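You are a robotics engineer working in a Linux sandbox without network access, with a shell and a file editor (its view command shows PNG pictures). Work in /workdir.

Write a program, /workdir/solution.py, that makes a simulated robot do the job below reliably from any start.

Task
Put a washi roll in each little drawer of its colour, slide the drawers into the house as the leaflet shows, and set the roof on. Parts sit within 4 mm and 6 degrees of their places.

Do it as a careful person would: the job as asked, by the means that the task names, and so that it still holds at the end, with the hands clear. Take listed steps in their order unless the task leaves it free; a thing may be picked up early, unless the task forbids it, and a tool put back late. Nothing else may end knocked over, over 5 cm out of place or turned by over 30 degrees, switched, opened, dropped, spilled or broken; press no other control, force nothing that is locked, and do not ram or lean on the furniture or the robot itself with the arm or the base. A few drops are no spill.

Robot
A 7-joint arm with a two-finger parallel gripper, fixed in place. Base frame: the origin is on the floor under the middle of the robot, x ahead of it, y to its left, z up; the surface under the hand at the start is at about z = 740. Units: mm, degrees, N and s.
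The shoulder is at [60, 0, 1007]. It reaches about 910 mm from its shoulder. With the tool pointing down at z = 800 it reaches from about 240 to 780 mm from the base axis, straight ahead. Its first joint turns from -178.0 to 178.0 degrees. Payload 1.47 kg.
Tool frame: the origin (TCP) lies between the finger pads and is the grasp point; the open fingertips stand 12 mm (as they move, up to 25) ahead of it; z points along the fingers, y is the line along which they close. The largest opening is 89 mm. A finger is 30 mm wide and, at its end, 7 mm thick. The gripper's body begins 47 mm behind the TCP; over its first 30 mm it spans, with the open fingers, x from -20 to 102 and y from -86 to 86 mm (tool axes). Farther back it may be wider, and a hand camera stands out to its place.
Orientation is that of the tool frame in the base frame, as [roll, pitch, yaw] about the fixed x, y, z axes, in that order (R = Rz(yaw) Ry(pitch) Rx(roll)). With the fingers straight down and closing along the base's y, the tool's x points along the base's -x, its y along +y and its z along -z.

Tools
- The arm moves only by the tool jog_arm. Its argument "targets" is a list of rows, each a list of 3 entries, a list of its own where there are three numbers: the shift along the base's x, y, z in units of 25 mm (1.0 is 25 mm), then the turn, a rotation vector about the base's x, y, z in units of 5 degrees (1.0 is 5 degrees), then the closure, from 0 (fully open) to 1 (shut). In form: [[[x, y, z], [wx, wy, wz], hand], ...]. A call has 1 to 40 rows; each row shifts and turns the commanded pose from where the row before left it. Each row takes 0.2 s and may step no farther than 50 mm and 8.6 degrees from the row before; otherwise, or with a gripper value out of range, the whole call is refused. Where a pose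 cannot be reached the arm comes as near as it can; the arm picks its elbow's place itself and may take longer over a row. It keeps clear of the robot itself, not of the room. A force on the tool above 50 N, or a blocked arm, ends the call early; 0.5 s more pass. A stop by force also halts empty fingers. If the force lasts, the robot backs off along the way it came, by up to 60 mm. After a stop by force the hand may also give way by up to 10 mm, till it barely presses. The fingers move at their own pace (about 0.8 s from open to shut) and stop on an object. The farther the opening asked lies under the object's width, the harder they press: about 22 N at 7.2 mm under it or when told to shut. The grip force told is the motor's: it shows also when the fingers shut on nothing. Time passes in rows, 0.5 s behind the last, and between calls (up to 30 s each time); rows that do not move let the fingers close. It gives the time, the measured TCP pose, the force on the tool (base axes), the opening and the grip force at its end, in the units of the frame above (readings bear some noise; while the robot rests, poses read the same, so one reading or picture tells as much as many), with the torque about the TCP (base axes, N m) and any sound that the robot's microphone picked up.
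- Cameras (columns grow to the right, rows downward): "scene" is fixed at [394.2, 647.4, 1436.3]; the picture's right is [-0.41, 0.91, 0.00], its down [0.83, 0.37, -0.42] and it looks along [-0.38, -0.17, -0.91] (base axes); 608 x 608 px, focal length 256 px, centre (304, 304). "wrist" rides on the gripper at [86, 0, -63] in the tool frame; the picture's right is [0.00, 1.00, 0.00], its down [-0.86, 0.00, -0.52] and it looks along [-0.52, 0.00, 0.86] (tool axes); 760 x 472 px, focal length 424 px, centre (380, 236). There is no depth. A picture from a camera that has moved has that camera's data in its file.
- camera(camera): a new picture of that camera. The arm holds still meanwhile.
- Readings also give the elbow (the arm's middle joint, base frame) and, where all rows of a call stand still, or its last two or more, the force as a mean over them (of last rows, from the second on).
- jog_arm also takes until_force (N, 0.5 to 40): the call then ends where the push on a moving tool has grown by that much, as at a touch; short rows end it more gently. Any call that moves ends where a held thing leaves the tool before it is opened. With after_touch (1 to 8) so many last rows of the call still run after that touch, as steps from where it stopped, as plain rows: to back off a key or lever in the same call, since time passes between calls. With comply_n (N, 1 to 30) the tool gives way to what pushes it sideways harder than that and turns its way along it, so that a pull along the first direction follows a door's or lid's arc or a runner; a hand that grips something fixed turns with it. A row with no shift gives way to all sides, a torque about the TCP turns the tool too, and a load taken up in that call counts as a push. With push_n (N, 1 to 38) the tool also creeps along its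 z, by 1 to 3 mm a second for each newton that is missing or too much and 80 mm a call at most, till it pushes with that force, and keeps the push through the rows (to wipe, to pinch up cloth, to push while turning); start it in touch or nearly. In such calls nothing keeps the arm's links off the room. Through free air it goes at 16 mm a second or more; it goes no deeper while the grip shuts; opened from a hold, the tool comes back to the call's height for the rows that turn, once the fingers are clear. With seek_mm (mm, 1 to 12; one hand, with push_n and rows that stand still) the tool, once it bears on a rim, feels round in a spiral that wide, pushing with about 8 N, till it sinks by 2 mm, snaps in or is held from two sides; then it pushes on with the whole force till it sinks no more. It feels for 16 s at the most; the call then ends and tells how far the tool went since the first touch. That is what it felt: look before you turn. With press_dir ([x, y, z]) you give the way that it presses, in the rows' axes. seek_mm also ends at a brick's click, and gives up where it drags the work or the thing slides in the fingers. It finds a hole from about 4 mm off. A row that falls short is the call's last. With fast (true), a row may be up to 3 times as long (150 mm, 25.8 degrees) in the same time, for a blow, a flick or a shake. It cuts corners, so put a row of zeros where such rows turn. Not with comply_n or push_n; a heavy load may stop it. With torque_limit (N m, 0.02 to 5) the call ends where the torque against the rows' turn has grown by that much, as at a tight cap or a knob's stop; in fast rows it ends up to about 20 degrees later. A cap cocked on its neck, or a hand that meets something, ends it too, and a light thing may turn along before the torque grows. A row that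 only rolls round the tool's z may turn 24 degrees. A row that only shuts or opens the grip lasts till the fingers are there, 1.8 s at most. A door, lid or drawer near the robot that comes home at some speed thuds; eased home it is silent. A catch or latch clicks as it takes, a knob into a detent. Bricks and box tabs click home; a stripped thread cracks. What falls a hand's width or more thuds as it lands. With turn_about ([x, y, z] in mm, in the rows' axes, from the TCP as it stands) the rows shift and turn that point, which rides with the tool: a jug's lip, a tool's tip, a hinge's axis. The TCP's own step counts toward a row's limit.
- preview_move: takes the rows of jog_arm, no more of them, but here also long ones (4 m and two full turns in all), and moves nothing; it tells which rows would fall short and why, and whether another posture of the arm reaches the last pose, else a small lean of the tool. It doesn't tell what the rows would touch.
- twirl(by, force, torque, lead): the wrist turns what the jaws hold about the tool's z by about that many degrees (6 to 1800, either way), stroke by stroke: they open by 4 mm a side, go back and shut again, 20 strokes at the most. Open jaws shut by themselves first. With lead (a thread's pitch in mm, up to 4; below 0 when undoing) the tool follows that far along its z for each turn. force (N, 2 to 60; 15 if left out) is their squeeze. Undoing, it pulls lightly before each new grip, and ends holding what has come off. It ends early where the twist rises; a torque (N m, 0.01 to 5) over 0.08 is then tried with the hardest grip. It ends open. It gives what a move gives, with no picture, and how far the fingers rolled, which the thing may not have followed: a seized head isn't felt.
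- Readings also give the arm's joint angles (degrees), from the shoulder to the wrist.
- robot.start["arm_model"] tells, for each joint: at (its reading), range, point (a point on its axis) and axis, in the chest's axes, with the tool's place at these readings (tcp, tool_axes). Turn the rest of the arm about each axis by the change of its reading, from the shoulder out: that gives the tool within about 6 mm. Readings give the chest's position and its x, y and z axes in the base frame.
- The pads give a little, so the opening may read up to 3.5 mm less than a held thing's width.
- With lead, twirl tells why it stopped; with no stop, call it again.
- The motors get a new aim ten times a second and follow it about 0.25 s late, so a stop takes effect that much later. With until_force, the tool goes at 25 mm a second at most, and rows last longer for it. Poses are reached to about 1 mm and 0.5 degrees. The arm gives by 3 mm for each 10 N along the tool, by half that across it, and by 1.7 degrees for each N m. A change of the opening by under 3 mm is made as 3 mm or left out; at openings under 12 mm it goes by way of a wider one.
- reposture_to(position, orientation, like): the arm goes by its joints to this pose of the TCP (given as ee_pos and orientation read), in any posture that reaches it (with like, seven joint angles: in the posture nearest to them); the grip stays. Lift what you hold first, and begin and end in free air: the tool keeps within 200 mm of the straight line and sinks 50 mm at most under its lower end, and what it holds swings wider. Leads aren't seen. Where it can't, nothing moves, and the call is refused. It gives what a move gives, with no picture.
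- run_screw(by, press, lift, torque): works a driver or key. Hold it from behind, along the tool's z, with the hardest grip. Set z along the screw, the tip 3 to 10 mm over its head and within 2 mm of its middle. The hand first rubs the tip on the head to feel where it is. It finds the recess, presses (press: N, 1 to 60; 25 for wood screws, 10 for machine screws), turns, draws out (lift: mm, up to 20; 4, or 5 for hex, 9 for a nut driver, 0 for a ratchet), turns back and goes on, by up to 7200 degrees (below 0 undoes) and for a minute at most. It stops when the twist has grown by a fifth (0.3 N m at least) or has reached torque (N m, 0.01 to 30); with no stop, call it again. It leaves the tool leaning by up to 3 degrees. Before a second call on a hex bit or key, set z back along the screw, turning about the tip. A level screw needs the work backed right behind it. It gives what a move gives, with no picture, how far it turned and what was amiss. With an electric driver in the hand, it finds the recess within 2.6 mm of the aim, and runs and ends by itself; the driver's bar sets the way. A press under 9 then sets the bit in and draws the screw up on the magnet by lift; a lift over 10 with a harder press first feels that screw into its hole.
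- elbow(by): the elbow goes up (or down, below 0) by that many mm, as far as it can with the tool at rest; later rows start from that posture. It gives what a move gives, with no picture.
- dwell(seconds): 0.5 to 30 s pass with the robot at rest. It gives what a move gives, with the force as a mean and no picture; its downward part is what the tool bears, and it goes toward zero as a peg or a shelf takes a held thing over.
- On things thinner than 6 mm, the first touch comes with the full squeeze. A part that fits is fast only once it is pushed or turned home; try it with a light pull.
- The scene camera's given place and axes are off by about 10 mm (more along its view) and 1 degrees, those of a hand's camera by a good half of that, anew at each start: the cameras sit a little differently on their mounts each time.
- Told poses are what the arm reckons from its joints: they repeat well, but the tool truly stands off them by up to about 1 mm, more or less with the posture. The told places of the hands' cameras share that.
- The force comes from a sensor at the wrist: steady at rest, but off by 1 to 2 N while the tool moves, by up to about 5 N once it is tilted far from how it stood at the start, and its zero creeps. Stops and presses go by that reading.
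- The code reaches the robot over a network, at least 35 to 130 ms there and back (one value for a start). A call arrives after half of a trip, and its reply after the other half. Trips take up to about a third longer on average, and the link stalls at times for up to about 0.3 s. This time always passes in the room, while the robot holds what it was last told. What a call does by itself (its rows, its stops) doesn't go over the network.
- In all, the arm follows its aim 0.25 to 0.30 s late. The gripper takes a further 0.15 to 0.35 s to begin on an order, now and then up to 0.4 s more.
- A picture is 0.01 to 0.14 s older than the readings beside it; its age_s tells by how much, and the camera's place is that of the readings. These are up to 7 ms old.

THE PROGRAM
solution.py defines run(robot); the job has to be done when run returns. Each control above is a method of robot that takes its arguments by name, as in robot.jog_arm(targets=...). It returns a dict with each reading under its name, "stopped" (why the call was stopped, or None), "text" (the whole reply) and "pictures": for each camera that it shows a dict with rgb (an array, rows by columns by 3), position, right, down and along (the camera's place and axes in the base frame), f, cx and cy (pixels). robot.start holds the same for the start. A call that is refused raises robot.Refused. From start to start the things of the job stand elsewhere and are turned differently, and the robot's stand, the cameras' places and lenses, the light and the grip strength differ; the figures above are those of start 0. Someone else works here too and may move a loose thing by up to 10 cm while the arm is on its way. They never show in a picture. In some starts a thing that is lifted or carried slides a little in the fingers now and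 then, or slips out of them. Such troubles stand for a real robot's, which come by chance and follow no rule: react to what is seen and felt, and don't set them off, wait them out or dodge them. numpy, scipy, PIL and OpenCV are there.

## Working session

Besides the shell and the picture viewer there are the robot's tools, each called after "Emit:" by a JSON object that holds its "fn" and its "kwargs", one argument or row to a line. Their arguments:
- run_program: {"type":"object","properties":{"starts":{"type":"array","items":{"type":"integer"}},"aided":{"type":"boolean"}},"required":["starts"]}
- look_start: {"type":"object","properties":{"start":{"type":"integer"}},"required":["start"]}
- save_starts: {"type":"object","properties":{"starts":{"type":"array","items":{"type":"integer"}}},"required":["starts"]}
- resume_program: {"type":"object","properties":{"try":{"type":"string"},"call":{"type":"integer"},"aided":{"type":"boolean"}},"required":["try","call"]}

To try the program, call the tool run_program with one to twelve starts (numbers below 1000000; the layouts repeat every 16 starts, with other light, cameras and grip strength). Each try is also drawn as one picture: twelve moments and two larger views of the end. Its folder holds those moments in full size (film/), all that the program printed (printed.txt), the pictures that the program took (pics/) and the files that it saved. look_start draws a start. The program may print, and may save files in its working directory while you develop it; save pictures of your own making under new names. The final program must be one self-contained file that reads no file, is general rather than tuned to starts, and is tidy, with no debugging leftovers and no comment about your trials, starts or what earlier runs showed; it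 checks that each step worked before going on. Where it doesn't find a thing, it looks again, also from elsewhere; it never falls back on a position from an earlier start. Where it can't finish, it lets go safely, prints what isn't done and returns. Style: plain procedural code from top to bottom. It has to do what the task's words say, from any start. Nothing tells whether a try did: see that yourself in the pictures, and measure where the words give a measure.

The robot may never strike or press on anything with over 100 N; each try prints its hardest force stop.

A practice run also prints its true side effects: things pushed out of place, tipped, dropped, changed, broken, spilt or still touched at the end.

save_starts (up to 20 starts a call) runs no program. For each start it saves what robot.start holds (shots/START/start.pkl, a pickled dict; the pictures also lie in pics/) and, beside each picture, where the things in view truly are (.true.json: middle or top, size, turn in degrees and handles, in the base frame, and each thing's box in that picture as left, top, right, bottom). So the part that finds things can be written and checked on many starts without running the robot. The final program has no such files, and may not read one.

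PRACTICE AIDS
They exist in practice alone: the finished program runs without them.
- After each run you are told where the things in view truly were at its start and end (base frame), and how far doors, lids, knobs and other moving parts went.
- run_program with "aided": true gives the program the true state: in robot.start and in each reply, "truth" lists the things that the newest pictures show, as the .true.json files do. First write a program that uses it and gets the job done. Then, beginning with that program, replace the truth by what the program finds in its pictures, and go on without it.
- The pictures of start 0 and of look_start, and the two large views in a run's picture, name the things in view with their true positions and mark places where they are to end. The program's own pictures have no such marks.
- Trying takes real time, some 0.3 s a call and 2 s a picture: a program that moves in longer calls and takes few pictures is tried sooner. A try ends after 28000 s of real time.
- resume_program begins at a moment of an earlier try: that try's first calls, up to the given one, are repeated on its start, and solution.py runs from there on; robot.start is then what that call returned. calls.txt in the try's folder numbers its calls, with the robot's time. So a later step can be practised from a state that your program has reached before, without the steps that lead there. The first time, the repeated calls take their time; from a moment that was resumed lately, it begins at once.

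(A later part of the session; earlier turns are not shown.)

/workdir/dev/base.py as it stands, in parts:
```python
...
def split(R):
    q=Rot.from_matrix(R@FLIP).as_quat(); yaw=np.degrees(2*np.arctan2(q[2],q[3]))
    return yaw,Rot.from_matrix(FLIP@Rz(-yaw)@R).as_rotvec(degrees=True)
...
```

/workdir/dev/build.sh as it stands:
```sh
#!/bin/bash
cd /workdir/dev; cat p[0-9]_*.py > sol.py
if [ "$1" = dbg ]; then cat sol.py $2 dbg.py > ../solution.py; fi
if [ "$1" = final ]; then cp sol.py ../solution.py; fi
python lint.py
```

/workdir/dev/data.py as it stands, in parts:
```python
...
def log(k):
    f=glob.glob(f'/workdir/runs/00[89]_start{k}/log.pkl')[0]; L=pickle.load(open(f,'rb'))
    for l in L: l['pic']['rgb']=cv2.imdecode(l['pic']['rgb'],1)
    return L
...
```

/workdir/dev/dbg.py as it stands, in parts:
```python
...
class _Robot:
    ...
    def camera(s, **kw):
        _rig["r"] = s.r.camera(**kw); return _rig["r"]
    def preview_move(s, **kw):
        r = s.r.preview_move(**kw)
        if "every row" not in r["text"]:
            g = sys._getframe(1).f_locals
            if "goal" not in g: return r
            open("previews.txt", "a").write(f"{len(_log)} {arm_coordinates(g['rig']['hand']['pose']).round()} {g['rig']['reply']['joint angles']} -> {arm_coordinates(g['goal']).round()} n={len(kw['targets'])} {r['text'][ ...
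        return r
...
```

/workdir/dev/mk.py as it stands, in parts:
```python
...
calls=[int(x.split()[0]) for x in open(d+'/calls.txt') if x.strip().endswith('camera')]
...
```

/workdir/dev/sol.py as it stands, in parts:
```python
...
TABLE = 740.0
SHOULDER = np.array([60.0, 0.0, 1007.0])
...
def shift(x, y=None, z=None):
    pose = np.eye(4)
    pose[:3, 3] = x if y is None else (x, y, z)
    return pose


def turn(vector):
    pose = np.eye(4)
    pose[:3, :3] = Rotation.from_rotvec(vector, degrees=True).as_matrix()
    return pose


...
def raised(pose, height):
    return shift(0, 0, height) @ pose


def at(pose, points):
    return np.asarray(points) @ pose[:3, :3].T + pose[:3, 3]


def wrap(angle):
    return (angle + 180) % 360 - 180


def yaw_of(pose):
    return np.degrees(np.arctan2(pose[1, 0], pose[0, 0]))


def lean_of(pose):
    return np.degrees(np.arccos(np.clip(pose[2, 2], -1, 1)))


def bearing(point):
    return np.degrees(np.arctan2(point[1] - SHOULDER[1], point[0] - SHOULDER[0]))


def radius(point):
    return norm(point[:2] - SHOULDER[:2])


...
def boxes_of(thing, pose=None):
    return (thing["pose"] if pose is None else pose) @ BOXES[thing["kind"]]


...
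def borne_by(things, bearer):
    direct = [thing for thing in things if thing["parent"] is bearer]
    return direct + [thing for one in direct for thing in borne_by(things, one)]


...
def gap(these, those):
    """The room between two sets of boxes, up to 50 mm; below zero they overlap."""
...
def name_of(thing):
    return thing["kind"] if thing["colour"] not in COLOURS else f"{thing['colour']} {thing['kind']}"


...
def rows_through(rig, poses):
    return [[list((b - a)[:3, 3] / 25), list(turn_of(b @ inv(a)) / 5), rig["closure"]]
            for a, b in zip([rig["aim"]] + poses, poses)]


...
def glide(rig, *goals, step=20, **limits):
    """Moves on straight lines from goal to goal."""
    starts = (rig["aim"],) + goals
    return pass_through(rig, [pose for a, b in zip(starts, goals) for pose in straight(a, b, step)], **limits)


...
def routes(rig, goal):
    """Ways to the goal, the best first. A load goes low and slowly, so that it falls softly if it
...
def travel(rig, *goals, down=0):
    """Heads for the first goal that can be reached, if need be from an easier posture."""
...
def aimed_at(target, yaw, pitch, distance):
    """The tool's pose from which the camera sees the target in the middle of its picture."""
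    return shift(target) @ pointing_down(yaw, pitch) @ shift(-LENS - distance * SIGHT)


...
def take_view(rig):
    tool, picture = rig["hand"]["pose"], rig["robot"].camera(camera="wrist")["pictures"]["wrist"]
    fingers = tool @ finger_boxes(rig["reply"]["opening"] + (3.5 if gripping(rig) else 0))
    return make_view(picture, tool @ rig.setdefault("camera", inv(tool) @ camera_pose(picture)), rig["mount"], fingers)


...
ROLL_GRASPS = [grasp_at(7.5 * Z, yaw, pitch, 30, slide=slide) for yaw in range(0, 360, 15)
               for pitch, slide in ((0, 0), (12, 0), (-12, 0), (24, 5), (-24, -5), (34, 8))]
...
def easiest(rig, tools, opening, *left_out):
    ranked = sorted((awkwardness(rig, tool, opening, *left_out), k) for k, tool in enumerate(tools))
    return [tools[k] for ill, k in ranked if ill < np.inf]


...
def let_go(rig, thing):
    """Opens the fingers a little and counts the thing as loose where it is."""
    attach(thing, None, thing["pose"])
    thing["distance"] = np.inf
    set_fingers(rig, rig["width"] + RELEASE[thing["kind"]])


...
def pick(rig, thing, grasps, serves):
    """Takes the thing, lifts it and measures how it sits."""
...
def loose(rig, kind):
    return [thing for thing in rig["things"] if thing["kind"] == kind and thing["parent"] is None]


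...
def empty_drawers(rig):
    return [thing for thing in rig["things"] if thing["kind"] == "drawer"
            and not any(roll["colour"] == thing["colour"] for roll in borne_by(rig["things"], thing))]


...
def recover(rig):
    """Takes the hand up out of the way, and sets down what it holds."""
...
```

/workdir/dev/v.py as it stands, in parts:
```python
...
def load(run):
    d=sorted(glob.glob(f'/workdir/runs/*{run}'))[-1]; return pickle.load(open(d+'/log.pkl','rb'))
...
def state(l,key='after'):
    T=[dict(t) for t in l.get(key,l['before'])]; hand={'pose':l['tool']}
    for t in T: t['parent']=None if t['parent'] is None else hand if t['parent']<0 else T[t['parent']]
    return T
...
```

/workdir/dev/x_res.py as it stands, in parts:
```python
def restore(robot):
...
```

View /workdir/dev/t.png

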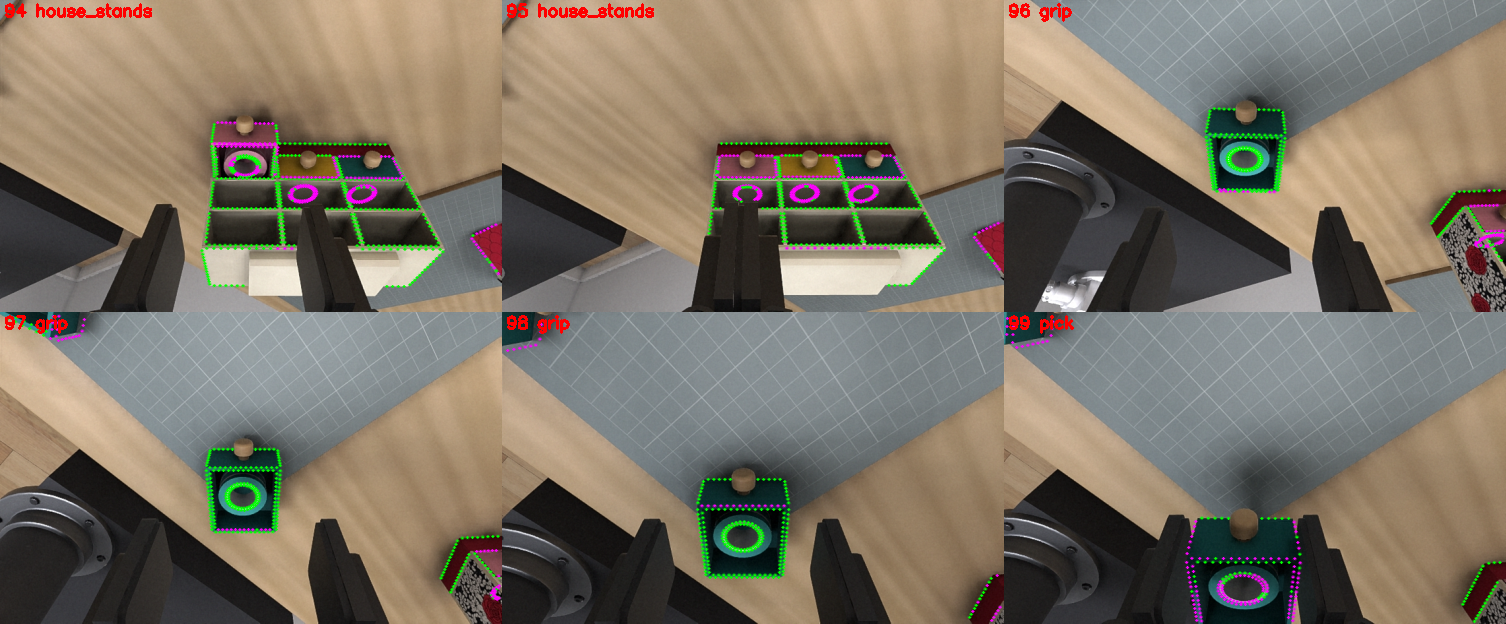

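```bash
cd /workdir/dev; cat > s3.py <<'E'
from v import *; import re
for d in sorted(glob.glob('/workdir/runs/0[1-9]*')):
    try: txt=open(d+'/printed.txt').read()
    except: continue
    ev=re.findall(r'\[(\d+)\] Trouble: the (.*?) (slipped out|doesn.t sit right)',txt)
    if not ev: continue
    try: L=pickle.load(open(d+'/log.pkl','rb'))
    except: continue
    for n,name,what in ev:
        n=int(n); a=L[n-1]; T=state(a,'before'); 
        k=[i for i,t in enumerate(T) if t['parent'] is not None and 'kind' not in t['parent']]
        if not k:
            k=[min((i for i,t in enumerate(T) if name_of(t)==name and t['pose'] is not None),key=lambda i:norm(T[i]['pose'][:3,3]-a['tool'][:3,3]))]
        k=k[0]
        later=[(j,state(L[j])[k]) for j in range(n,min(n+8,len(L)))]
        last=later[0][1]['last'] if later else None
        f=next(((j,t) for j,t in later if t['pose'] is not None),None)
        print(d[-12:],n,name,what,a['where'][1].split(':')[0],'from',a['tool'][:3,3].round(),'last',None if last is None else last[:3,3].round(),'found',None if f is None else (f[0],f[1]['pose'][:3,3].round(),round(lean_of(f[1]['pose']))))
E
python s3.py
```

```text
/014_start42 238 yellow drawer doesn't sit right house_stands from [135. 589. 788.] last None found (238, array([-22., 546., 784.]), 0)
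/014_start42 245 yellow drawer doesn't sit right house_stands from [135. 589. 789.] last None found (245, array([-23., 545., 784.]), 0)
/019_start49 87 yellow drawer doesn't sit right house_stands from [132. 440. 856.] last None found (87, array([486., 360., 786.]), 0)
/019_start54 51 pink roll slipped out pick from [460. 406. 816.] last [-38. 599. 782.] found (51, array([  4., 603., 742.]), 4)
/019_start54 92 teal drawer doesn't sit right house_stands from [129. 568. 856.] last None found (92, array([-73., 452., 785.]), 0)
/019_start54 123 pink drawer doesn't sit right house_stands from [ 43. 512. 857.] last None found (123, array([-48., 317., 785.]), 0)
/023_start54 49 pink roll slipped out pick from [459. 406. 817.] last [284. 540. 782.] found (49, array([319., 520., 747.]), 3)
/024_start72 122 pink drawer slipped out pick from [-250.  532.  810.] last [-225.  545.  785.] found (122, array([-235.,  540.,  747.]), 3)
/024_start73 44 yellow roll slipped out pick from [262. 470. 814.] last [-70. 492. 779.] found (44, array([-24., 485., 746.]), 19)
/029_start75 64 pink roll slipped out grip from [ 301. -494.  809.] last [ 302. -494.  784.] found (64, array([ 301., -494.,  747.]), 2)
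/029_start78 61 pink roll slipped out pick from [557. 493. 816.] last [347. 373. 782.] found (61, array([383., 398., 747.]), 1)
/029_start78 72 teal roll slipped out pick from [578. 318. 816.] last [413. 352. 783.] found (72, array([454., 350., 746.]), 0)
/029_start78 78 teal roll doesn't sit right fill from [-237.  328.  833.] last [413. 352. 783.] found (78, array([355., 424., 787.]), 0)
/029_start78 84 teal roll slipped out pick from [355. 424. 817.] last [-80. 415. 782.] found (84, array([-36., 427., 746.]), 1)
/029_start78 177 roof doesn't sit right pick from [390. 563. 827.] last None found (177, array([355., 423., 787.]), 0)
/029_start79 60 teal roll slipped out pick from [731. 111. 818.] last [280. 411. 782.] found (60, array([314., 388., 741.]), 0)
/029_start83 61 yellow roll slipped out pick from [580. 554. 817.] last [ 14. 441. 781.] found (61, array([ 44., 426., 743.]), 1)
031_start105 68 pink roll slipped out pick from [529. 355. 816.] last [401. 499. 781.] found (68, array([432., 470., 747.]), 1)
```

```bash
cd /workdir/dev; cat > lay2.py <<'E'
from v import *; import json
runs=[f'031_start{96+k}' for k in range(12)]+[f'029_start{k}' for k in range(76,80)]
out=[]
for r in runs:
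    L=load(r); k=max(n for n,x in enumerate(L) if x['where'][1].startswith('survey') and any('learn_the' in w for w in x['where'])); T=state(L[k])
    out.append([(t['kind'],t['colour'],t['pose']) for t in T])
    h=T[1]['pose']; lf=T[0]['pose']; ro=T[2]['pose']
    D=[t['pose'][:3,3] for t in T[3:12]]; R=[t['pose'][:3,3] for t in T[12:]]
    q=lambda p:at(inv(lf),p)[:2].round()
    print(r[-3:],'house r,b,yaw',round(radius(h[:3,3])),round(bearing(h[:3,3])),round(wrap(yaw_of(h)+90-bearing(h[:3,3]))),'| in leaflet frame: house',q(h[:3,3]),'robot',q(SHOULDER),round(yaw_of(lf)),'roof',q(ro[:3,3]),round(radius(ro[:3,3])),
      'drawers',np.min([q(p) for p in D],0),np.max([q(p) for p in D],0),'r',round(min(map(radius,D))),round(max(map(radius,D))),'b',round(max(map(bearing,D))),'rolls',np.min([q(p) for p in R],0),np.max([q(p) for p in R],0),'r',round(min(map(radius,R))),round(max(map(radius,R))),
      'mingap',round(min(gap(boxes_of(a),boxes_of(b)) for a,b in itertools.combinations(T[1:],2))), 'n',k)
pickle.dump(out,open('layouts.pkl','wb'))
E
python lay2.py; nproc; python - <<'E'
import pickle,glob
s=pickle.load(open(glob.glob('/workdir/shots/*/start.pkl')[0],'rb')); print(s['arm_model'])
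E
cat /workdir/runs/029_start76/previews.txt | cut -c1-420 | awk 'NR%15==1'
```

```text
t96 house r,b,yaw 611 79 -18 | in leaflet frame: house [ -17. -175.] robot [-133. -780.] 0 roof [ 286. -104.] 791 drawers [-444. -373.] [-198. -122.] r 409 694 b 121 rolls [ 116. -372.] [ 372. -153.] r 551 782 mingap 14 n 13
t97 house r,b,yaw 565 81 -36 | in leaflet frame: house [ -26. -143.] robot [-120. -707.] 0 roof [327. -79.] 763 drawers [-346. -314.] [-157.  -42.] r 390 662 b 116 rolls [ 170. -357.] [ 451. -141.] r 460 771 mingap 16 n 13
t98 house r,b,yaw 514 78 -100 | in leaflet frame: house [ -13. -188.] robot [-124. -693.] 1 roof [243. -47.] 741 drawers [-407. -331.] [-130.  -83.] r 383 641 b 125 rolls [ 183. -333.] [ 451. -107.] r 490 815 mingap 20 n 13
t99 house r,b,yaw 576 85 -74 | in leaflet frame: house [ -66. -201.] robot [-152. -778.] 3 roof [ 293. -151.] 762 drawers [-432. -348.] [-169.  -73.] r 429 703 b 126 rolls [ 132. -381.] [ 413. -176.] r 490 810 mingap 19 n 12
100 house r,b,yaw 474 -29 156 | in leaflet frame: house [   4. -178.] robot [-264. -574.] -86 roof [ 219. -131.] 652 drawers [-470. -371.] [-196.  -91.] r 223 512 b 48 rolls [ 102. -392.] [ 403. -237.] r 440 733 mingap 19 n 15
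101 house r,b,yaw 442 -33 -163 | in leaflet frame: house [  45. -215.] robot [-235. -562.] -84 roof [ 190. -124.] 607 drawers [-434. -348.] [-173.  -88.] r 228 476 b 33 rolls [ 154. -434.] [ 434. -212.] r 430 738 mingap 18 n 17
102 house r,b,yaw 468 77 -112 | in leaflet frame: house [   9. -251.] robot [-198. -673.] 13 roof [ 300. -175.] 702 drawers [-496. -340.] [-201.  -58.] r 334 620 b 140 rolls [  87. -464.] [ 349. -250.] r 398 650 mingap 19 n 14
103 house r,b,yaw 571 80 -131 | in leaflet frame: house [ -26. -199.] robot [-114. -770.] -1 roof [ 215. -144.] 700 drawers [-423. -425.] [-127. -174.] r 395 630 b 120 rolls [ 207. -388.] [ 461. -164.] r 546 793 mingap 22 n 13
104 house r,b,yaw 504 73 139 | in leaflet frame: house [  52. -206.] robot [-140. -678.] 5 roof [ 247. -109.] 683 drawers [-437. -356.] [-163. -108.] r 361 614 b 136 rolls [ 138. -405.] [ 419. -176.] r 431 685 mingap 17 n 14
105 house r,b,yaw 567 82 -1 | in leaflet frame: house [ -15. -164.] robot [-158. -718.] 7 roof [ 199. -135.] 679 drawers [-457. -321.] [-204.  -94.] r 398 658 b 134 rolls [ 103. -419.] [ 352. -238.] r 423 647 mingap 20 n 15
106 house r,b,yaw 532 77 -139 | in leaflet frame: house [ -33. -210.] robot [ -63. -746.] -10 roof [ 246. -103.] 709 drawers [-432. -411.] [-169. -137.] r 374 630 b 122 rolls [ 154. -333.] [438. -51.] r 535 735 mingap 22 n 13
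107 house r,b,yaw 384 -15 92 | in leaflet frame: house [ -64. -198.] robot [-207. -559.] -83 roof [ 327. -138.] 678 drawers [-461. -345.] [-196.  -62.] r 242 554 b 52 rolls [ 106. -418.] [ 359. -123.] r 460 621 mingap 17 n 17
t76 house r,b,yaw 471 73 65 | in leaflet frame: house [  68. -200.] robot [ -56. -654.] -2 roof [322. -37.] 724 drawers [-416. -370.] [-127. -108.] r 354 607 b 138 rolls [ 180. -335.] [449. -41.] r 516 701 mingap 24 n 14
t77 house r,b,yaw 504 76 74 | in leaflet frame: house [ -85. -195.] robot [-284. -666.] 8 roof [ 259. -133.] 754 drawers [-486. -331.] [-233.  -85.] r 332 585 b 123 rolls [  51. -444.] [ 326. -210.] r 445 707 mingap 19 n 11
t78 house r,b,yaw 493 73 -175 | in leaflet frame: house [  44. -199.] robot [ -68. -682.] -4 roof [229. -96.] 655 drawers [-384. -380.] [-174.  -84.] r 333 606 b 132 rolls [ 192. -369.] [431. -80.] r 404 726 mingap 23 n 14
t79 house r,b,yaw 613 52 -145 | in leaflet frame: house [  12. -160.] robot [ 124. -768.] -48 roof [356. -54.] 746 drawers [-361. -379.] [-104. -107.] r 505 764 b 88 rolls [ 205. -308.] [490. -89.] r 492 684 mingap 20 n 13
2
{'at': [82.26, 0.57, 0.19, 107.42, 0.01, 71.97, -97.55], 'range': [[-175.0, 175.0], [-116.0, 118.0], [-175.0, 175.0], [-3.0, 181.0], [-175.0, 175.0], [-95.0, 178.0], [-175.0, 175.0]], 'point': [[60.0, 0.0, 0.0], [60.0, 0.0, 0.0], [60.4, 2.9, 293.0], [67.3, 54.9, 292.5], [113.2, 401.6, 260.4], [113.2, 401.6, 260.4], [123.2, 477.0, 163.5]], 'axis': [[0.0, 0.0, 1.0], [-0.9909, 0.1347, 0.0], [0.0013, 0.0098, 1.0], [-0.9913, 0.1314, 0.0], [0.125, 0.9429, -0.3088], [-0.9913, 0.1314, 0.0002], [-0.0001, 0.0007, -1.0]], 'slides': [False, False, False, False, False, False, False], 'tcp': [123.2, 477.1, 13.7], 'tool_axes': [[-1.0, 0.0001, 0.0001], [0.0001, 1.0, 0.0007], [-0.0001, 0.0007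, -1.0]]}
87 [444.  64. 869. 106.  -0. -12.] [155.2, -52.6, -87.6, 130.1, -49.9, 59.4, 138.5] -> [ 465.  114.  843. -157.    1.  -15.] n=22 would fall short: row 21, 22 (row 21: the arm would meet the robot's body; short by 32.0 mm and 0.0 degrees; another posture of the arm reaches the last pose)
87 [444.  64. 869. 106.  -0. -12.] [155.2, -52.6, -87.6, 130.1, -49.9, 59.4, 138.5] -> [ 470.  114.  844. -157.    1.   -0.] n=25 would fall short: row 23 (row 23: the arm would meet the robot's body; short by 15.0 mm and 2.0 degrees; another posture of the arm reaches the last pose)
87 [444.  64. 869. 106.  -0. -12.] [155.2, -52.6, -87.6, 130.1, -49.9, 59.4, 138.5] -> [ 465.  114.  843. -157.    1.  -15.] n=22 would fall short: row 21, 22 (row 21: the arm would meet the robot's body; short by 32.0 mm and 0.0 degrees; another posture of the arm reaches the last pose)
135 [ 412.  140.  811. -140.    2.  -27.] [63.3, 114.8, 99.4, 150.9, -124.8, 124.1, -84.4] -> [509.  60. 858. 102.  -0. -14.] n=29 would fall short: row 1, 2 (row 1: the arm would meet the robot's body; short by 5.0 mm and 0.0 degrees; another posture of the arm reaches the last pose)
135 [ 412.  140.  811. -140.    2.  -27.] [63.3, 114.8, 99.4, 150.9, -124.8, 124.1, -84.4] -> [441.  62. 888. 104.  -0. -14.] n=35 would fall short: row 1, 2, 3, 4, 5, 6, 7, 8, 9, 10, 11, 12, 13, 14, 15, 16, 17, 18, 19, 20, 21, 22, 23, 24, 25, 26, 27, 28, 29, 30, 31, 32, 33, 34, 35 (row 1: the arm would meet the robot's body; short by 5.0 mm and 0.0 degrees; another posture of the arm reaches the last pose)
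135 [ 412.  140.  811. -140.    2.  -27.] [63.3, 114.8, 99.4, 150.9, -124.8, 124.1, -84.4] -> [441.  62. 888. 104.  -0. -14.] n=32 would fall short: row 1 (row 1: the arm would meet the robot's body; short by 5.0 mm and 0.0 degrees; another posture of the arm reaches the last pose)
135 [ 412.  140.  826. -140.    2.  -27.] [65.6, 117.7, 103.2, 150.9, -124.9, 128.3, -86.0] -> [459. 117. 818.  42.  -0. -14.] n=23 would fall short: row 2 (row 2: the arm would meet the robot's body; short by 2.0 mm and 7.0 degrees; another posture of the arm reaches the last pose)
135 [ 412.  140.  826. -140.    2.  -27.] [65.6, 117.7, 103.2, 150.9, -124.9, 128.3, -86.0] -> [459. 122. 818. -43.  -0. -14.] n=33 would fall short: row 1, 2, 3, 4, 5, 6, 7, 8, 9, 10, 11, 12, 13, 14, 15, 16, 17, 18, 19, 20, 26, 27, 28, 29, 30, 31, 32 (row 1: the arm would meet the robot's body; short by 2.0 mm and 4.0 degrees; another posture of the arm reaches the last pose)
135 [ 412.  140.  826. -140.    2.  -27.] [65.6, 117.7, 103.2, 150.9, -124.9, 128.3, -86.0] -> [459. 117. 818.  42.  -0. -14.] n=39 would fall short: row 1, 2 (row 1: the arm would meet the robot's body; short by 36.0 mm and 0.0 degrees; another posture of the arm reaches the last pose)
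135 [ 412.  140.  826. -140.    2.  -27.] [65.6, 117.7, 103.2, 150.9, -124.9, 128.3, -86.0] -> [501. 115. 818.  43.  -0. -14.] n=23 would fall short: row 1, 2 (row 1: the arm would meet the robot's body; short by 2.0 mm and 4.0 degrees; another posture of the arm reaches the last pose)
```

```bash
cd /workdir/dev; python v.py 031_start98 list 22-34 | cut -c1-120; cat > b_drop.py <<'E'
def run(robot):
    rig = restore(robot)
    rolls = sorted(loose(rig, "roll"), key=lambda t: radius(t["pose"][:3, 3]))
    empty = empty_drawers(rig); full = [d for d in loose(rig, "drawer") if all(d is not e for e in empty)]
    empty.sort(key=lambda t: bearing(t["pose"][:3, 3]))
    plan = [(rolls[-1], rolls[0], (17, 0)), (rolls[-2], rolls[1], (8, 0)), (rolls[-3], empty[0], (14, 3)), (rolls[-4], empty[1], (3, 26)), (rolls[-5], full[0], (8, 10))]
    spots = []
    for roll, under, (x, y) in plan:
        try:
            pick(rig, roll, ROLL_GRASPS, lambda s: True)
            place = at(under["pose"], [x, y, 0]); place[2] = TABLE + 42; spots.append(place - 30 * Z)
            tools = easiest(rig, [shift(place) @ turn(a * Z) @ inv(roll["seat"]) for a in range(0, 360, 20)], 40, roll)
            travel(rig, *tools)
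            let_go(rig, roll); roll["pose"] = None
            glide(rig, raised(rig["hand"]["pose"], 60))
            take_view(rig)
        except RuntimeError as e: print(e); recover(rig)
    for p in spots:
        for d, a in ((330, 0), (200, 0), (200, 90)):
            travel(rig, *[aimed_at(p, bearing(p) + a, pitch, d) for pitch in (15, 25, 35)]); take_view(rig)
E
python mk.py 031_start98 24 b_drop.py; ./build.sh dbg x_res.py
```

```text
22 106.3 look:881<fill:1203<g:1594<fill_next:1222 [492  92 845  -5   0   0] o 38.1 f [-0.1, 0.8, -0.4]
23 109.4 look:881<look_at:960<take_next_step:1521<work:1548 [ 538   79 1025    0    0   15] o 38.1 f [-0.1, 0.5, -0.1]
24 115.7 look:881<grip:1096<pick:1110<fill:1188 [663  63 844 -12   0   0] o 44.1 f [-0.1, 0.6, -0.3]
25 118.6 look:881<grip:1096<pick:1110<fill:1188 [663  63 809 -12   0   0] o 44.1 f [-0.1, 0.4, -0.4]
26 125.1 check_hold:1065<pick:1114<fill:1188<g:1594 [663  62 817 -12   0   0] o 28.7 f [-0.1, 0.5, -0.4]
27 132.9 check_hold:1065<fill:1194<g:1594<fill_next:1222 [389  98 834  -6   0   0] o 28.7 f [-0.1, 0.7, -0.3]
28 139.8 look:881<fill:1203<g:1594<fill_next:1222 [391  98 845  -5  -1   0] o 38.5 f [-0.2, 0.5, -0.4]
29 143.3 look:881<look_at:960<take_next_step:1521<work:1548 [ 537   79 1024    0    0   15] o 38.5 f [-0.2, 0.7, -0.3]
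30 149.9 look:881<grip:1096<pick:1110<fill:1188 [565  55 844  -5   0   0] o 44.4 f [-0.1, 0.6, -0.2]
31 152.6 look:881<grip:1096<pick:1110<fill:1188 [565  55 810  -5   0   0] o 44.4 f [-0.2, 0.5, -0.1]
32 159.3 check_hold:1065<pick:1114<fill:1188<g:1594 [566  55 817  -5   0   0] o 30.1 f [-0.1, 0.5, -0.5]
33 167.4 check_hold:1065<fill:1194<g:1594<fill_next:1222 [526 105 835   4   0   0] o 30.1 f [-0.1, 0.5, -0.4]
34 174.7 look:881<fill:1203<g:1594<fill_next:1222 [526 104 845   4   0  -1] o 38.1 f [-0.1, 1.0, -0.4]
031_start98 call 78
```

Emit:
{"fn": "resume_program", "kwargs": {
  "try": "031_start98",
  "call": 78,
  "aided": true
}}

```text
start 98: the program ran to its end; ended at 291 s after 106 calls; force stops 0; side effects: none; picture: runs/032_start98/film.png
truly, at the start (base frame, mm): drawer house middle [163.0, 504.0, 789.0], turned -112.0 degrees; teal matchbox tray middle [-215.0, 390.0, 757.0], turned -29.0 degrees; teal washi roll middle [360.0, 386.0, 752.0], turned 33.0 degrees; yellow matchbox tray middle [51.0, 496.0, 757.0], turned 117.0 degrees; yellow washi roll middle [422.0, 554.0, 753.0], turned 89.0 degrees; pink matchbox tray middle [-71.0, 600.0, 757.0], turned 0.0 degrees; pink washi roll middle [540.0, 532.0, 753.0], turned -5.0 degrees; yellow matchbox tray middle [-80.0, 361.0, 757.0], turned -95.0 degrees; yellow washi roll middle [628.0, 585.0, 753.0], turned 121.0 degrees; pink matchbox tray middle [-151.0, 600.0, 757.0], turned 0.0 degrees; pink washi roll middle [629.0, 366.0, 753.0], turned 49.0 degrees; teal matchbox tray middle [-225.0, 512.0, 757.0], turned 80.0 degrees; teal washi roll middle [488.0, 425.0, 753.0], turned 8.0 degrees; pink matchbox tray middle [-71.0, 505.0, 757.0], turned 0.0 degrees; pink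 washi roll middle [386.0, 463.0, 753.0], turned -31.0 degrees; teal matchbox tray middle [1.0, 393.0, 757.0], turned -152.0 degrees
truly, at the end (base frame, mm): drawer house middle [163.0, 504.0, 789.0], turned -112.0 degrees; teal matchbox tray middle [-215.0, 390.0, 757.0], turned -29.0 degrees; teal washi roll middle [359.0, 386.0, 752.0], turned 32.0 degrees; yellow matchbox tray middle [51.0, 496.0, 757.0], turned 117.0 degrees; yellow washi roll middle [46.0, 493.0, 755.0], turned 125.0 degrees; pink matchbox tray middle [-71.0, 600.0, 757.0], turned 0.0 degrees; pink washi roll middle [6.0, 384.0, 763.0], turned 118.0 degrees; yellow matchbox tray middle [-80.0, 361.0, 757.0], turned -95.0 degrees; yellow washi roll middle [395.0, 381.0, 761.0], turned 84.0 degrees; pink matchbox tray middle [-151.0, 600.0, 757.0], turned 0.0 degrees; pink washi roll middle [-70.0, 666.0, 751.0], turned -126.0 degrees; teal matchbox tray middle [-225.0, 512.0, 757.0], turned 80.0 degrees; teal washi roll middle [488.0, 425.0, 753.0], turned 8.0 degrees; pink matchbox tray middle [-71.0, 505.0, 757.0], turned 0.0 degrees; pink washi roll middle [386.0, 463.0, 753.0], turned -31.0 degrees; teal matchbox tray middle [1.0, 393.0, 757.0], turned -152.0 degrees
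STOP 29 15: the arm was blocked (arm near t [-0.2, 0.8, -0.4] head_for:831 travel:861
[29] CRASH     ~~~~~~~^^^^^^^^^^^^^^^^^^^^^^^^^^^^^^^^^^^^^^^^^^^^^^^^^^^^^^^^^^^^^^^
  File "solution.py", line 1629, in require
    _require(condition, trouble)
    ~~~~~~~~^^^^^^^^^^^^^^^^^^^^
  File "solution.py", line 672, in require
    raise RuntimeError(trouble)
RuntimeError: the arm was stopped on its way

pictures 29 real 150
```

```bash
cd /workdir/dev; python v.py 032_start98 list 18-29 | cut -c1-120; python v.py 032_start98 20-28 sc=0.66 nc=3 marks=0; python - <<'E'
from v import *
L=load('032_start98')
for i in range(18,29): print(i,L[i]['joints'])
E
```

```text
18 244.0 check_hold:1065<pick:1114 [663  62 818 -13   0   0] o 28.7 f [-0.2, 0.8, -0.7]
19 255.2  [496  93 875  -2   1   0] o 38.5 f [-0.1, 0.8, -0.4]
20 259.1  [525  50 987   0   0  15] o 38.5 f [-0.4, 0.9, -0.2]
21 261.5  [488  51 862   0   0  15] o 38.5 f [-0.1, 0.8, -0.6]
22 265.8  [500  49 862 -91   0  15] o 38.5 f [0.0, 0.7, -0.6]
23 269.8  [595  54 987   0   0  15] o 38.5 f [-0.1, 0.7, -0.6]
24 272.1  [558  54 862   0   0  15] o 38.5 f [-0.2, 1.0, -0.4]
25 276.4  [570  53 861 -91   0  15] o 38.5 f [-0.1, 0.9, -0.3]
26 281.2  [408 100 986   0   0  15] o 38.5 f [0.0, 0.7, 0.1]
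27 283.6  [371 100 861   0   0  15] o 38.5 f [-0.1, 0.8, -0.1]
28 287.9  [383  98 861 -92   0  15] o 38.5 f [-0.2, 0.7, -0.3]
18 [73.9, 49.1, -17.7, 71.4, 15.2, 62.0, -20.3]
19 [103.2, 11.5, -11.0, 119.0, 4.2, 49.9, -5.2]
20 [76.5, -0.6, -25.9, 119.0, -0.3, 46.6, 0.2]
21 [74.4, 4.5, -23.7, 136.3, 4.1, 24.7, -3.0]
22 [66.1, 15.9, -23.9, 116.8, 26.5, 53.8, -114.3]
23 [83.9, 14.6, -32.9, 102.6, 10.8, 50.3, -7.1]
24 [84.3, 18.0, -30.7, 120.6, 17.7, 29.7, -12.5]
25 [60.6, 27.4, -14.9, 99.2, 25.6, 58.6, -111.3]
26 [88.7, -24.0, 10.8, 141.4, 6.1, 47.2, -4.8]
27 [88.8, -17.9, 13.0, 159.5, 8.7, 23.1, -6.1]
28 [107.5, -5.7, -15.7, 142.4, 18.4, 46.6, -111.4]
```

View /workdir/dev/t.png

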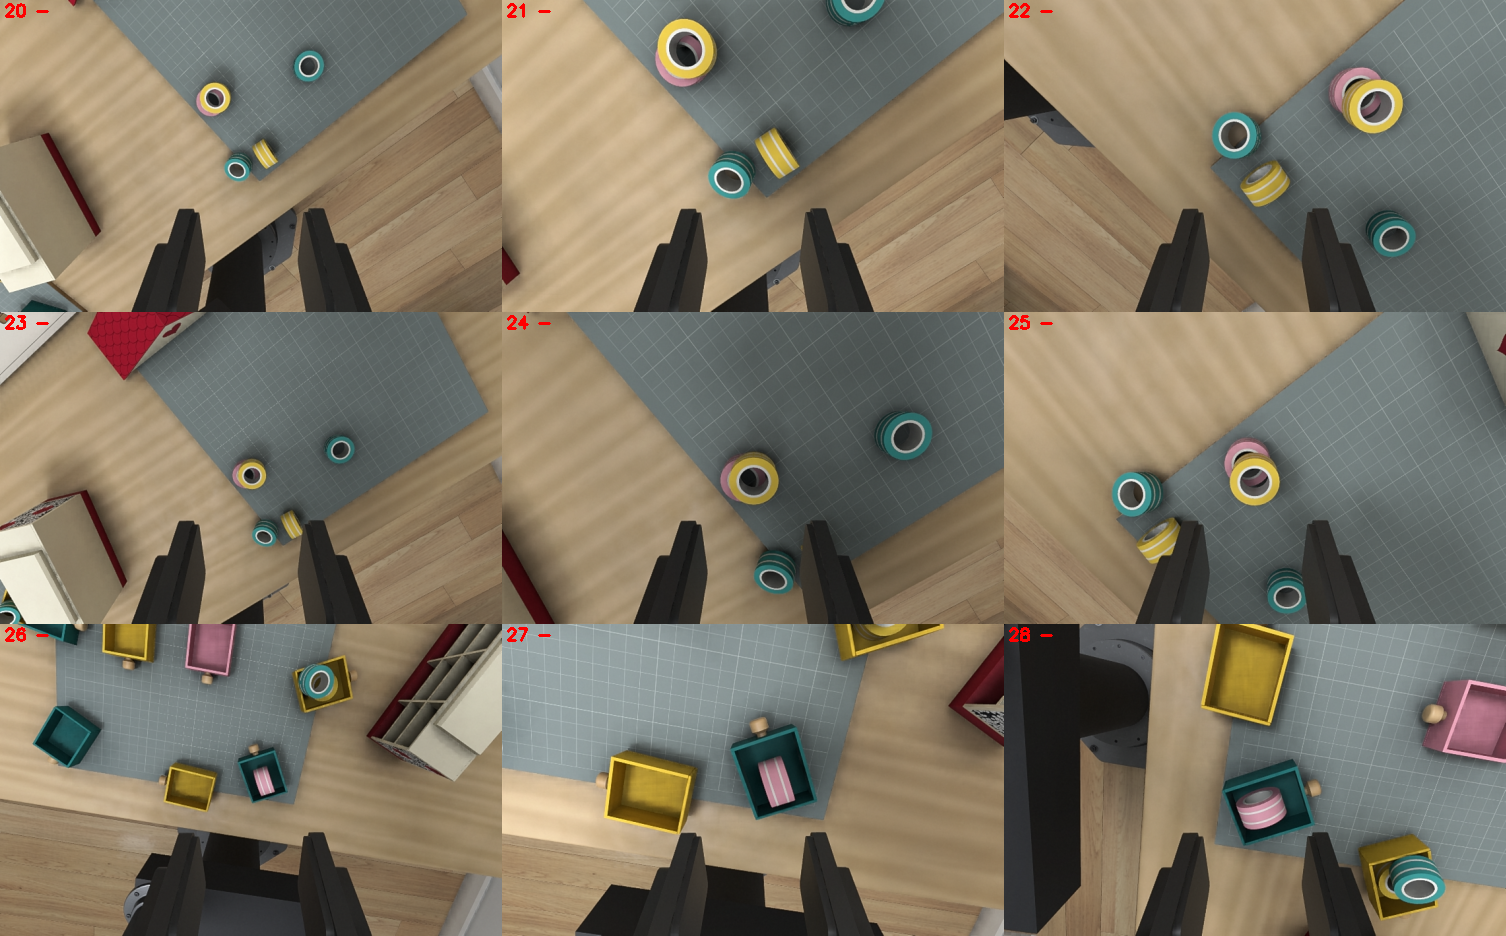

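```bash
cd /workdir/dev; tail -8 ../runs/032_start98/calls.txt; head -3 ../runs/032_start98/calls.txt; python - <<'E'
from v import *
L=load('032_start98'); T=state(L[28]); 
T0=state(L[0],'before'); e=sorted([t for t in T0 if t['kind']=='drawer' and not borne_by(T0,t)],key=lambda t:bearing(t['pose'][:3,3])); print(at(e[1]['pose'],[3,26,0]))
E
ls ../runs/032_start98/film
```

```text
177 281.4 s preview_move
178 283.6 s jog_arm
179 283.6 s camera
180 283.7 s preview_move
181 287.9 s jog_arm
182 287.9 s camera
183 288.0 s preview_move
184 291.4 s jog_arm
1 0.1 s preview_move
2 5.0 s jog_arm
3 5.1 s camera
[-71.  629.4 744.8]
00_0s.png
01_18s.png
02_44s.png
03_66s.png
04_85s.png
05_104s.png
06_124s.png
07_147s.png
08_175s.png
09_213s.png
10_253s.png
11_291s.png
```

```bash
cd /workdir/dev; cat > b_block.py <<'E'
def run(robot):
    rig = restore(robot)
    p = np.array([-71, 629.4, 752.])
    goal = aimed_at(p, bearing(p), 15, 330)
    poses = next(routes(rig, goal))
    print(len(poses), rig["reply"]["joint angles"])
    print(robot.preview_move(targets=rows_through(rig, poses))["text"])
    r = robot.jog_arm(targets=rows_through(rig, poses))
    print(r["text"])
    cv2.imwrite("scene.png", robot.camera(camera="scene")["pictures"]["scene"]["rgb"][..., ::-1])
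E
python - <<'E'
import re
s=open('mk.py').read()
s=s.replace("k=max(n for n,x in enumerate(L) if x['where'][1].startswith('survey') and any('learn_the' in w for w in x['where'])); T=state(L[k])",
"import os; L0=load(os.environ.get('BASE',run)); k=max(n for n,x in enumerate(L0) if len(x['where'])>1 and x['where'][1].startswith('survey') and any('learn_the' in w for w in x['where'])); T=state(L0[k])\nif 'BASE' in os.environ: calls=calls[-len(L):]")
open('mk.py','w').write(s)
E
BASE=031_start98 python mk.py 032_start98 28 b_block.py; ./build.sh dbg x_res.py
```

```text
032_start98 call 182
```

Emit:
{"fn": "resume_program", "kwargs": {
  "try": "032_start98",
  "call": 182
}}

```text
start 98: the program ran to its end; ended at 292 s after 4 calls; force stops 0; side effects: none; picture: runs/033_start98/film.png
truly, at the start (base frame, mm): drawer house middle [163.0, 504.0, 789.0], turned -112.0 degrees; teal matchbox tray middle [-215.0, 390.0, 757.0], turned -29.0 degrees; teal washi roll middle [360.0, 386.0, 752.0], turned 33.0 degrees; yellow matchbox tray middle [51.0, 496.0, 757.0], turned 117.0 degrees; yellow washi roll middle [422.0, 554.0, 753.0], turned 89.0 degrees; pink matchbox tray middle [-71.0, 600.0, 757.0], turned 0.0 degrees; pink washi roll middle [540.0, 532.0, 753.0], turned -5.0 degrees; yellow matchbox tray middle [-80.0, 361.0, 757.0], turned -95.0 degrees; yellow washi roll middle [628.0, 585.0, 753.0], turned 121.0 degrees; pink matchbox tray middle [-151.0, 600.0, 757.0], turned 0.0 degrees; pink washi roll middle [629.0, 366.0, 753.0], turned 49.0 degrees; teal matchbox tray middle [-225.0, 512.0, 757.0], turned 80.0 degrees; teal washi roll middle [488.0, 425.0, 753.0], turned 8.0 degrees; pink matchbox tray middle [-71.0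, 505.0, 757.0], turned 0.0 degrees; pink washi roll middle [386.0, 463.0, 753.0], turned -31.0 degrees; teal matchbox tray middle [1.0, 393.0, 757.0], turned -152.0 degrees
truly, at the end (base frame, mm): drawer house middle [163.0, 504.0, 789.0], turned -112.0 degrees; teal matchbox tray middle [-215.0, 390.0, 757.0], turned -29.0 degrees; teal washi roll middle [359.0, 386.0, 752.0], turned 32.0 degrees; yellow matchbox tray middle [51.0, 496.0, 757.0], turned 117.0 degrees; yellow washi roll middle [46.0, 493.0, 755.0], turned 125.0 degrees; pink matchbox tray middle [-71.0, 600.0, 757.0], turned 0.0 degrees; pink washi roll middle [6.0, 384.0, 763.0], turned 118.0 degrees; yellow matchbox tray middle [-80.0, 361.0, 757.0], turned -95.0 degrees; yellow washi roll middle [395.0, 381.0, 761.0], turned 84.0 degrees; pink matchbox tray middle [-151.0, 600.0, 757.0], turned 0.0 degrees; pink washi roll middle [-70.0, 666.0, 751.0], turned -126.0 degrees; teal matchbox tray middle [-225.0, 512.0, 757.0], turned 80.0 degrees; teal washi roll middle [488.0, 425.0, 753.0], turned 8.0 degrees; pink matchbox tray middle [-71.0, 505.0, 757.0], turned 0.0 degrees; pink washi roll middle [386.0, 463.0, 753.0], turned -31.0 degrees; teal matchbox tray middle [1.0, 393.0, 757.0], turned -152.0 degrees
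13 [107.5, -5.7, -15.7, 142.4, 18.4, 46.6, -111.4]
every row is in reach
clock: 292.2
ee_pos: [-75.4, 653.5, 986.5]
orientation: [-179.7, -14.9, 101.4]
force: [0.0, 0.7, -0.4]
moment: [-0.08, -0.01, 0.0]
opening: 38.5
grasp_force: 0.0
joint angles: [115.6, 28.5, -18.4, 81.3, 11.1, 56.9, -5.9]
elbow: [-3.8, 173.1, 1240.9]
joints allow a turn about the tool's z of: [0.0, -180.0]
chest position: [0.0, 0.1, 1007.0]
chest axes: [[1.0, 0.0, -0.0001], [0.0, 1.0, 0.0], [0.0001, 0.0, 1.0]]
pictures 0 real 4
```

```bash
cd /workdir/dev; cat > b_block.py <<'E'
def run(robot):
    rig = restore(robot)
    p = np.array([-71, 629.4, 756.8])
    goal = aimed_at(p, bearing(p), 15, 330)
    poses = next(routes(rig, goal))
    r = robot.jog_arm(targets=rows_through(rig, poses + poses[-1:] * 3))
    print(r["text"])
    for k in range(2):
        print(robot.jog_arm(targets=[[[0, 0, 0], [0, 0, 0], rig["closure"]]] * 5)["text"])
    cv2.imwrite("scene.png", robot.camera(camera="scene")["pictures"]["scene"]["rgb"][..., ::-1])
E
BASE=031_start98 python mk.py 032_start98 28 b_block.py; ./build.sh dbg x_res.py; python - <<'E'
import cv2
im=cv2.imread('/workdir/runs/032_start98/film/11_291s.png'); print(im.shape)
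a=cv2.imread('/workdir/runs/033_start98/scene.png')
cv2.imwrite('t.png',cv2.resize(a,None,fx=1.6,fy=1.6))
E
```

```text
032_start98 call 182
(400, 640, 3)
```

Emit:
{"fn": "resume_program", "kwargs": {
  "try": "032_start98",
  "call": 182
}}

```text
start 98: the program ran to its end; ended at 296 s after 5 calls; force stops 0; side effects: none; picture: runs/034_start98/film.png
truly, at the start (base frame, mm): drawer house middle [163.0, 504.0, 789.0], turned -112.0 degrees; teal matchbox tray middle [-215.0, 390.0, 757.0], turned -29.0 degrees; teal washi roll middle [360.0, 386.0, 752.0], turned 33.0 degrees; yellow matchbox tray middle [51.0, 496.0, 757.0], turned 117.0 degrees; yellow washi roll middle [422.0, 554.0, 753.0], turned 89.0 degrees; pink matchbox tray middle [-71.0, 600.0, 757.0], turned 0.0 degrees; pink washi roll middle [540.0, 532.0, 753.0], turned -5.0 degrees; yellow matchbox tray middle [-80.0, 361.0, 757.0], turned -95.0 degrees; yellow washi roll middle [628.0, 585.0, 753.0], turned 121.0 degrees; pink matchbox tray middle [-151.0, 600.0, 757.0], turned 0.0 degrees; pink washi roll middle [629.0, 366.0, 753.0], turned 49.0 degrees; teal matchbox tray middle [-225.0, 512.0, 757.0], turned 80.0 degrees; teal washi roll middle [488.0, 425.0, 753.0], turned 8.0 degrees; pink matchbox tray middle [-71.0, 505.0, 757.0], turned 0.0 degrees; pink washi roll middle [386.0, 463.0, 753.0], turned -31.0 degrees; teal matchbox tray middle [1.0, 393.0, 757.0], turned -152.0 degrees
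truly, at the end (base frame, mm): drawer house middle [163.0, 504.0, 789.0], turned -112.0 degrees; teal matchbox tray middle [-215.0, 390.0, 757.0], turned -29.0 degrees; teal washi roll middle [359.0, 386.0, 752.0], turned 32.0 degrees; yellow matchbox tray middle [51.0, 496.0, 757.0], turned 117.0 degrees; yellow washi roll middle [46.0, 493.0, 755.0], turned 125.0 degrees; pink matchbox tray middle [-71.0, 600.0, 757.0], turned 0.0 degrees; pink washi roll middle [6.0, 384.0, 763.0], turned 118.0 degrees; yellow matchbox tray middle [-80.0, 361.0, 757.0], turned -95.0 degrees; yellow washi roll middle [395.0, 381.0, 761.0], turned 84.0 degrees; pink matchbox tray middle [-151.0, 600.0, 757.0], turned 0.0 degrees; pink washi roll middle [-70.0, 666.0, 751.0], turned -126.0 degrees; teal matchbox tray middle [-225.0, 512.0, 757.0], turned 80.0 degrees; teal washi roll middle [488.0, 425.0, 753.0], turned 8.0 degrees; pink matchbox tray middle [-71.0, 505.0, 757.0], turned 0.0 degrees; pink washi roll middle [386.0, 463.0, 753.0], turned -31.0 degrees; teal matchbox tray middle [1.0, 393.0, 757.0], turned -152.0 degrees
clock: 292.8
ee_pos: [-76.6, 653.7, 991.0]
orientation: [-179.8, -15.1, 101.7]
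force: [-0.2, 0.8, -0.4]
mean force: [-0.21, 0.96, -0.16]
moment: [-0.09, -0.03, 0.0]
opening: 38.5
grasp_force: 0.0
joint angles: [114.0, 28.0, -16.2, 81.0, 9.6, 57.0, -5.3]
elbow: [-1.0, 172.1, 1242.0]
joints allow a turn about the tool's z of: [0.0, -180.0]
chest position: [-0.1, 0.1, 1007.0]
chest axes: [[1.0, 0.0, 0.0], [0.0, 1.0, 0.0], [0.0, 0.0, 1.0]]
clock: 294.3
ee_pos: [-76.6, 653.6, 990.9]
orientation: [-179.8, -15.1, 101.7]
force: [-0.2, 0.7, -0.4]
mean force: [-0.17, 0.79, -0.35]
moment: [-0.07, -0.03, -0.01]
opening: 38.5
grasp_force: 0.0
joint angles: [114.0, 28.0, -16.3, 81.0, 9.6, 57.0, -5.3]
elbow: [-1.0, 172.1, 1242.0]
joints allow a turn about the tool's z of: [0.0, -180.0]
chest position: [-0.1, 0.1, 1007.0]
chest axes: [[1.0, 0.0, 0.0], [0.0, 1.0, 0.0], [0.0, 0.0, 1.0]]
clock: 295.9
ee_pos: [-76.6, 653.6, 990.9]
orientation: [-179.8, -15.1, 101.7]
force: [-0.2, 0.8, -0.4]
mean force: [-0.18, 0.79, -0.37]
moment: [-0.09, -0.03, 0.0]
opening: 38.5
grasp_force: 0.0
joint angles: [114.0, 28.0, -16.3, 81.0, 9.6, 57.0, -5.3]
elbow: [-1.0, 172.1, 1242.0]
joints allow a turn about the tool's z of: [0.0, -180.0]
chest position: [-0.1, 0.1, 1007.0]
chest axes: [[1.0, 0.0, 0.0], [0.0, 1.0, 0.0], [0.0, 0.0, 1.0]]
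pictures 0 real 7
```

View /workdir/runs/032_start98/film.png

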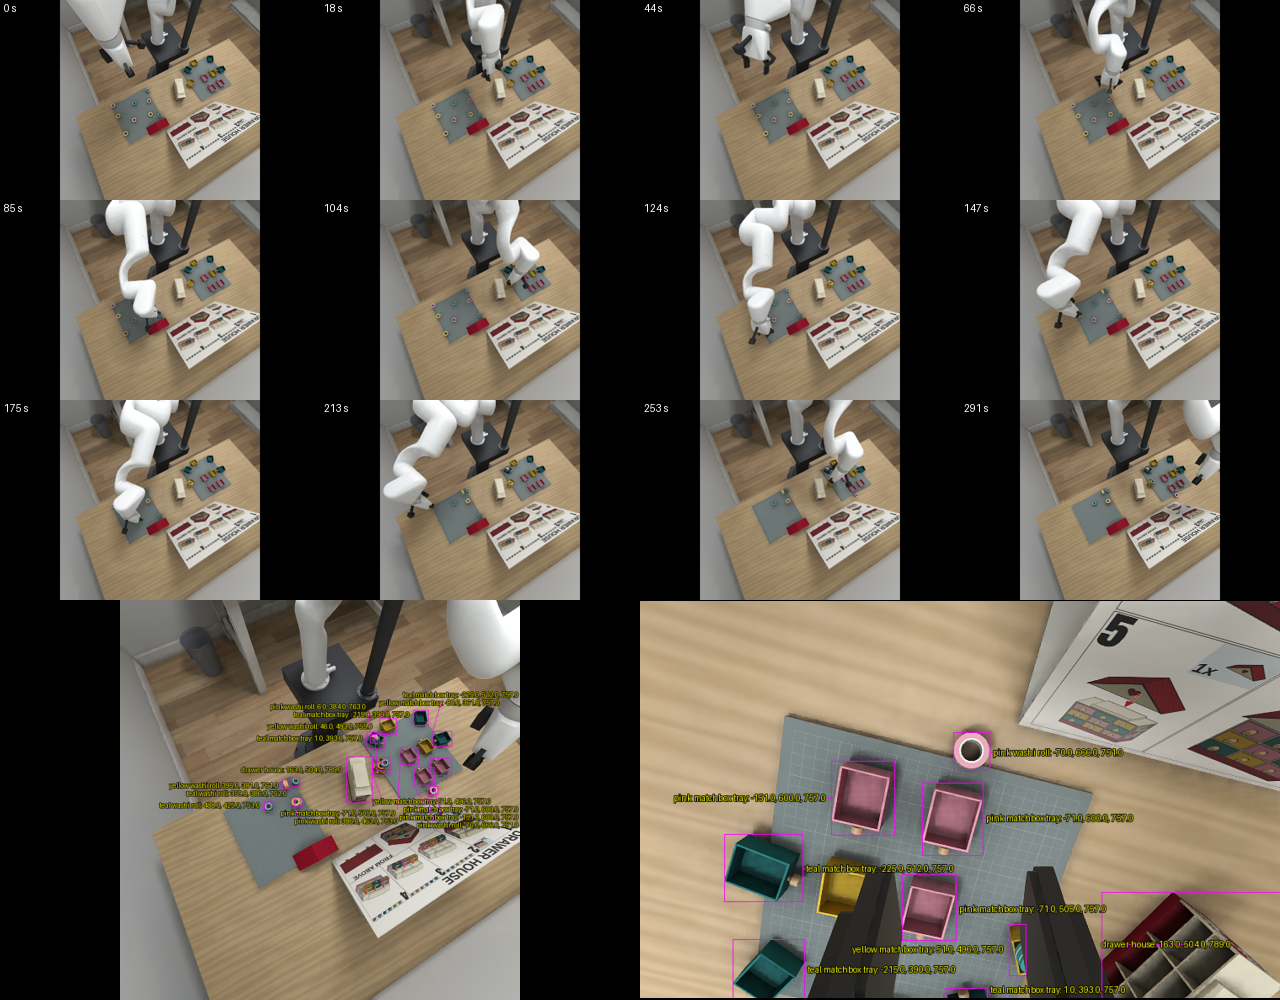

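```bash
cd /workdir/dev; cat > ../solution.py <<'E'
import cv2
def run(robot):
    print(robot.start["text"])
    cv2.imwrite("scene.png", robot.camera(camera="scene")["pictures"]["scene"]["rgb"][..., ::-1])
E
```

```text
(no output)
```

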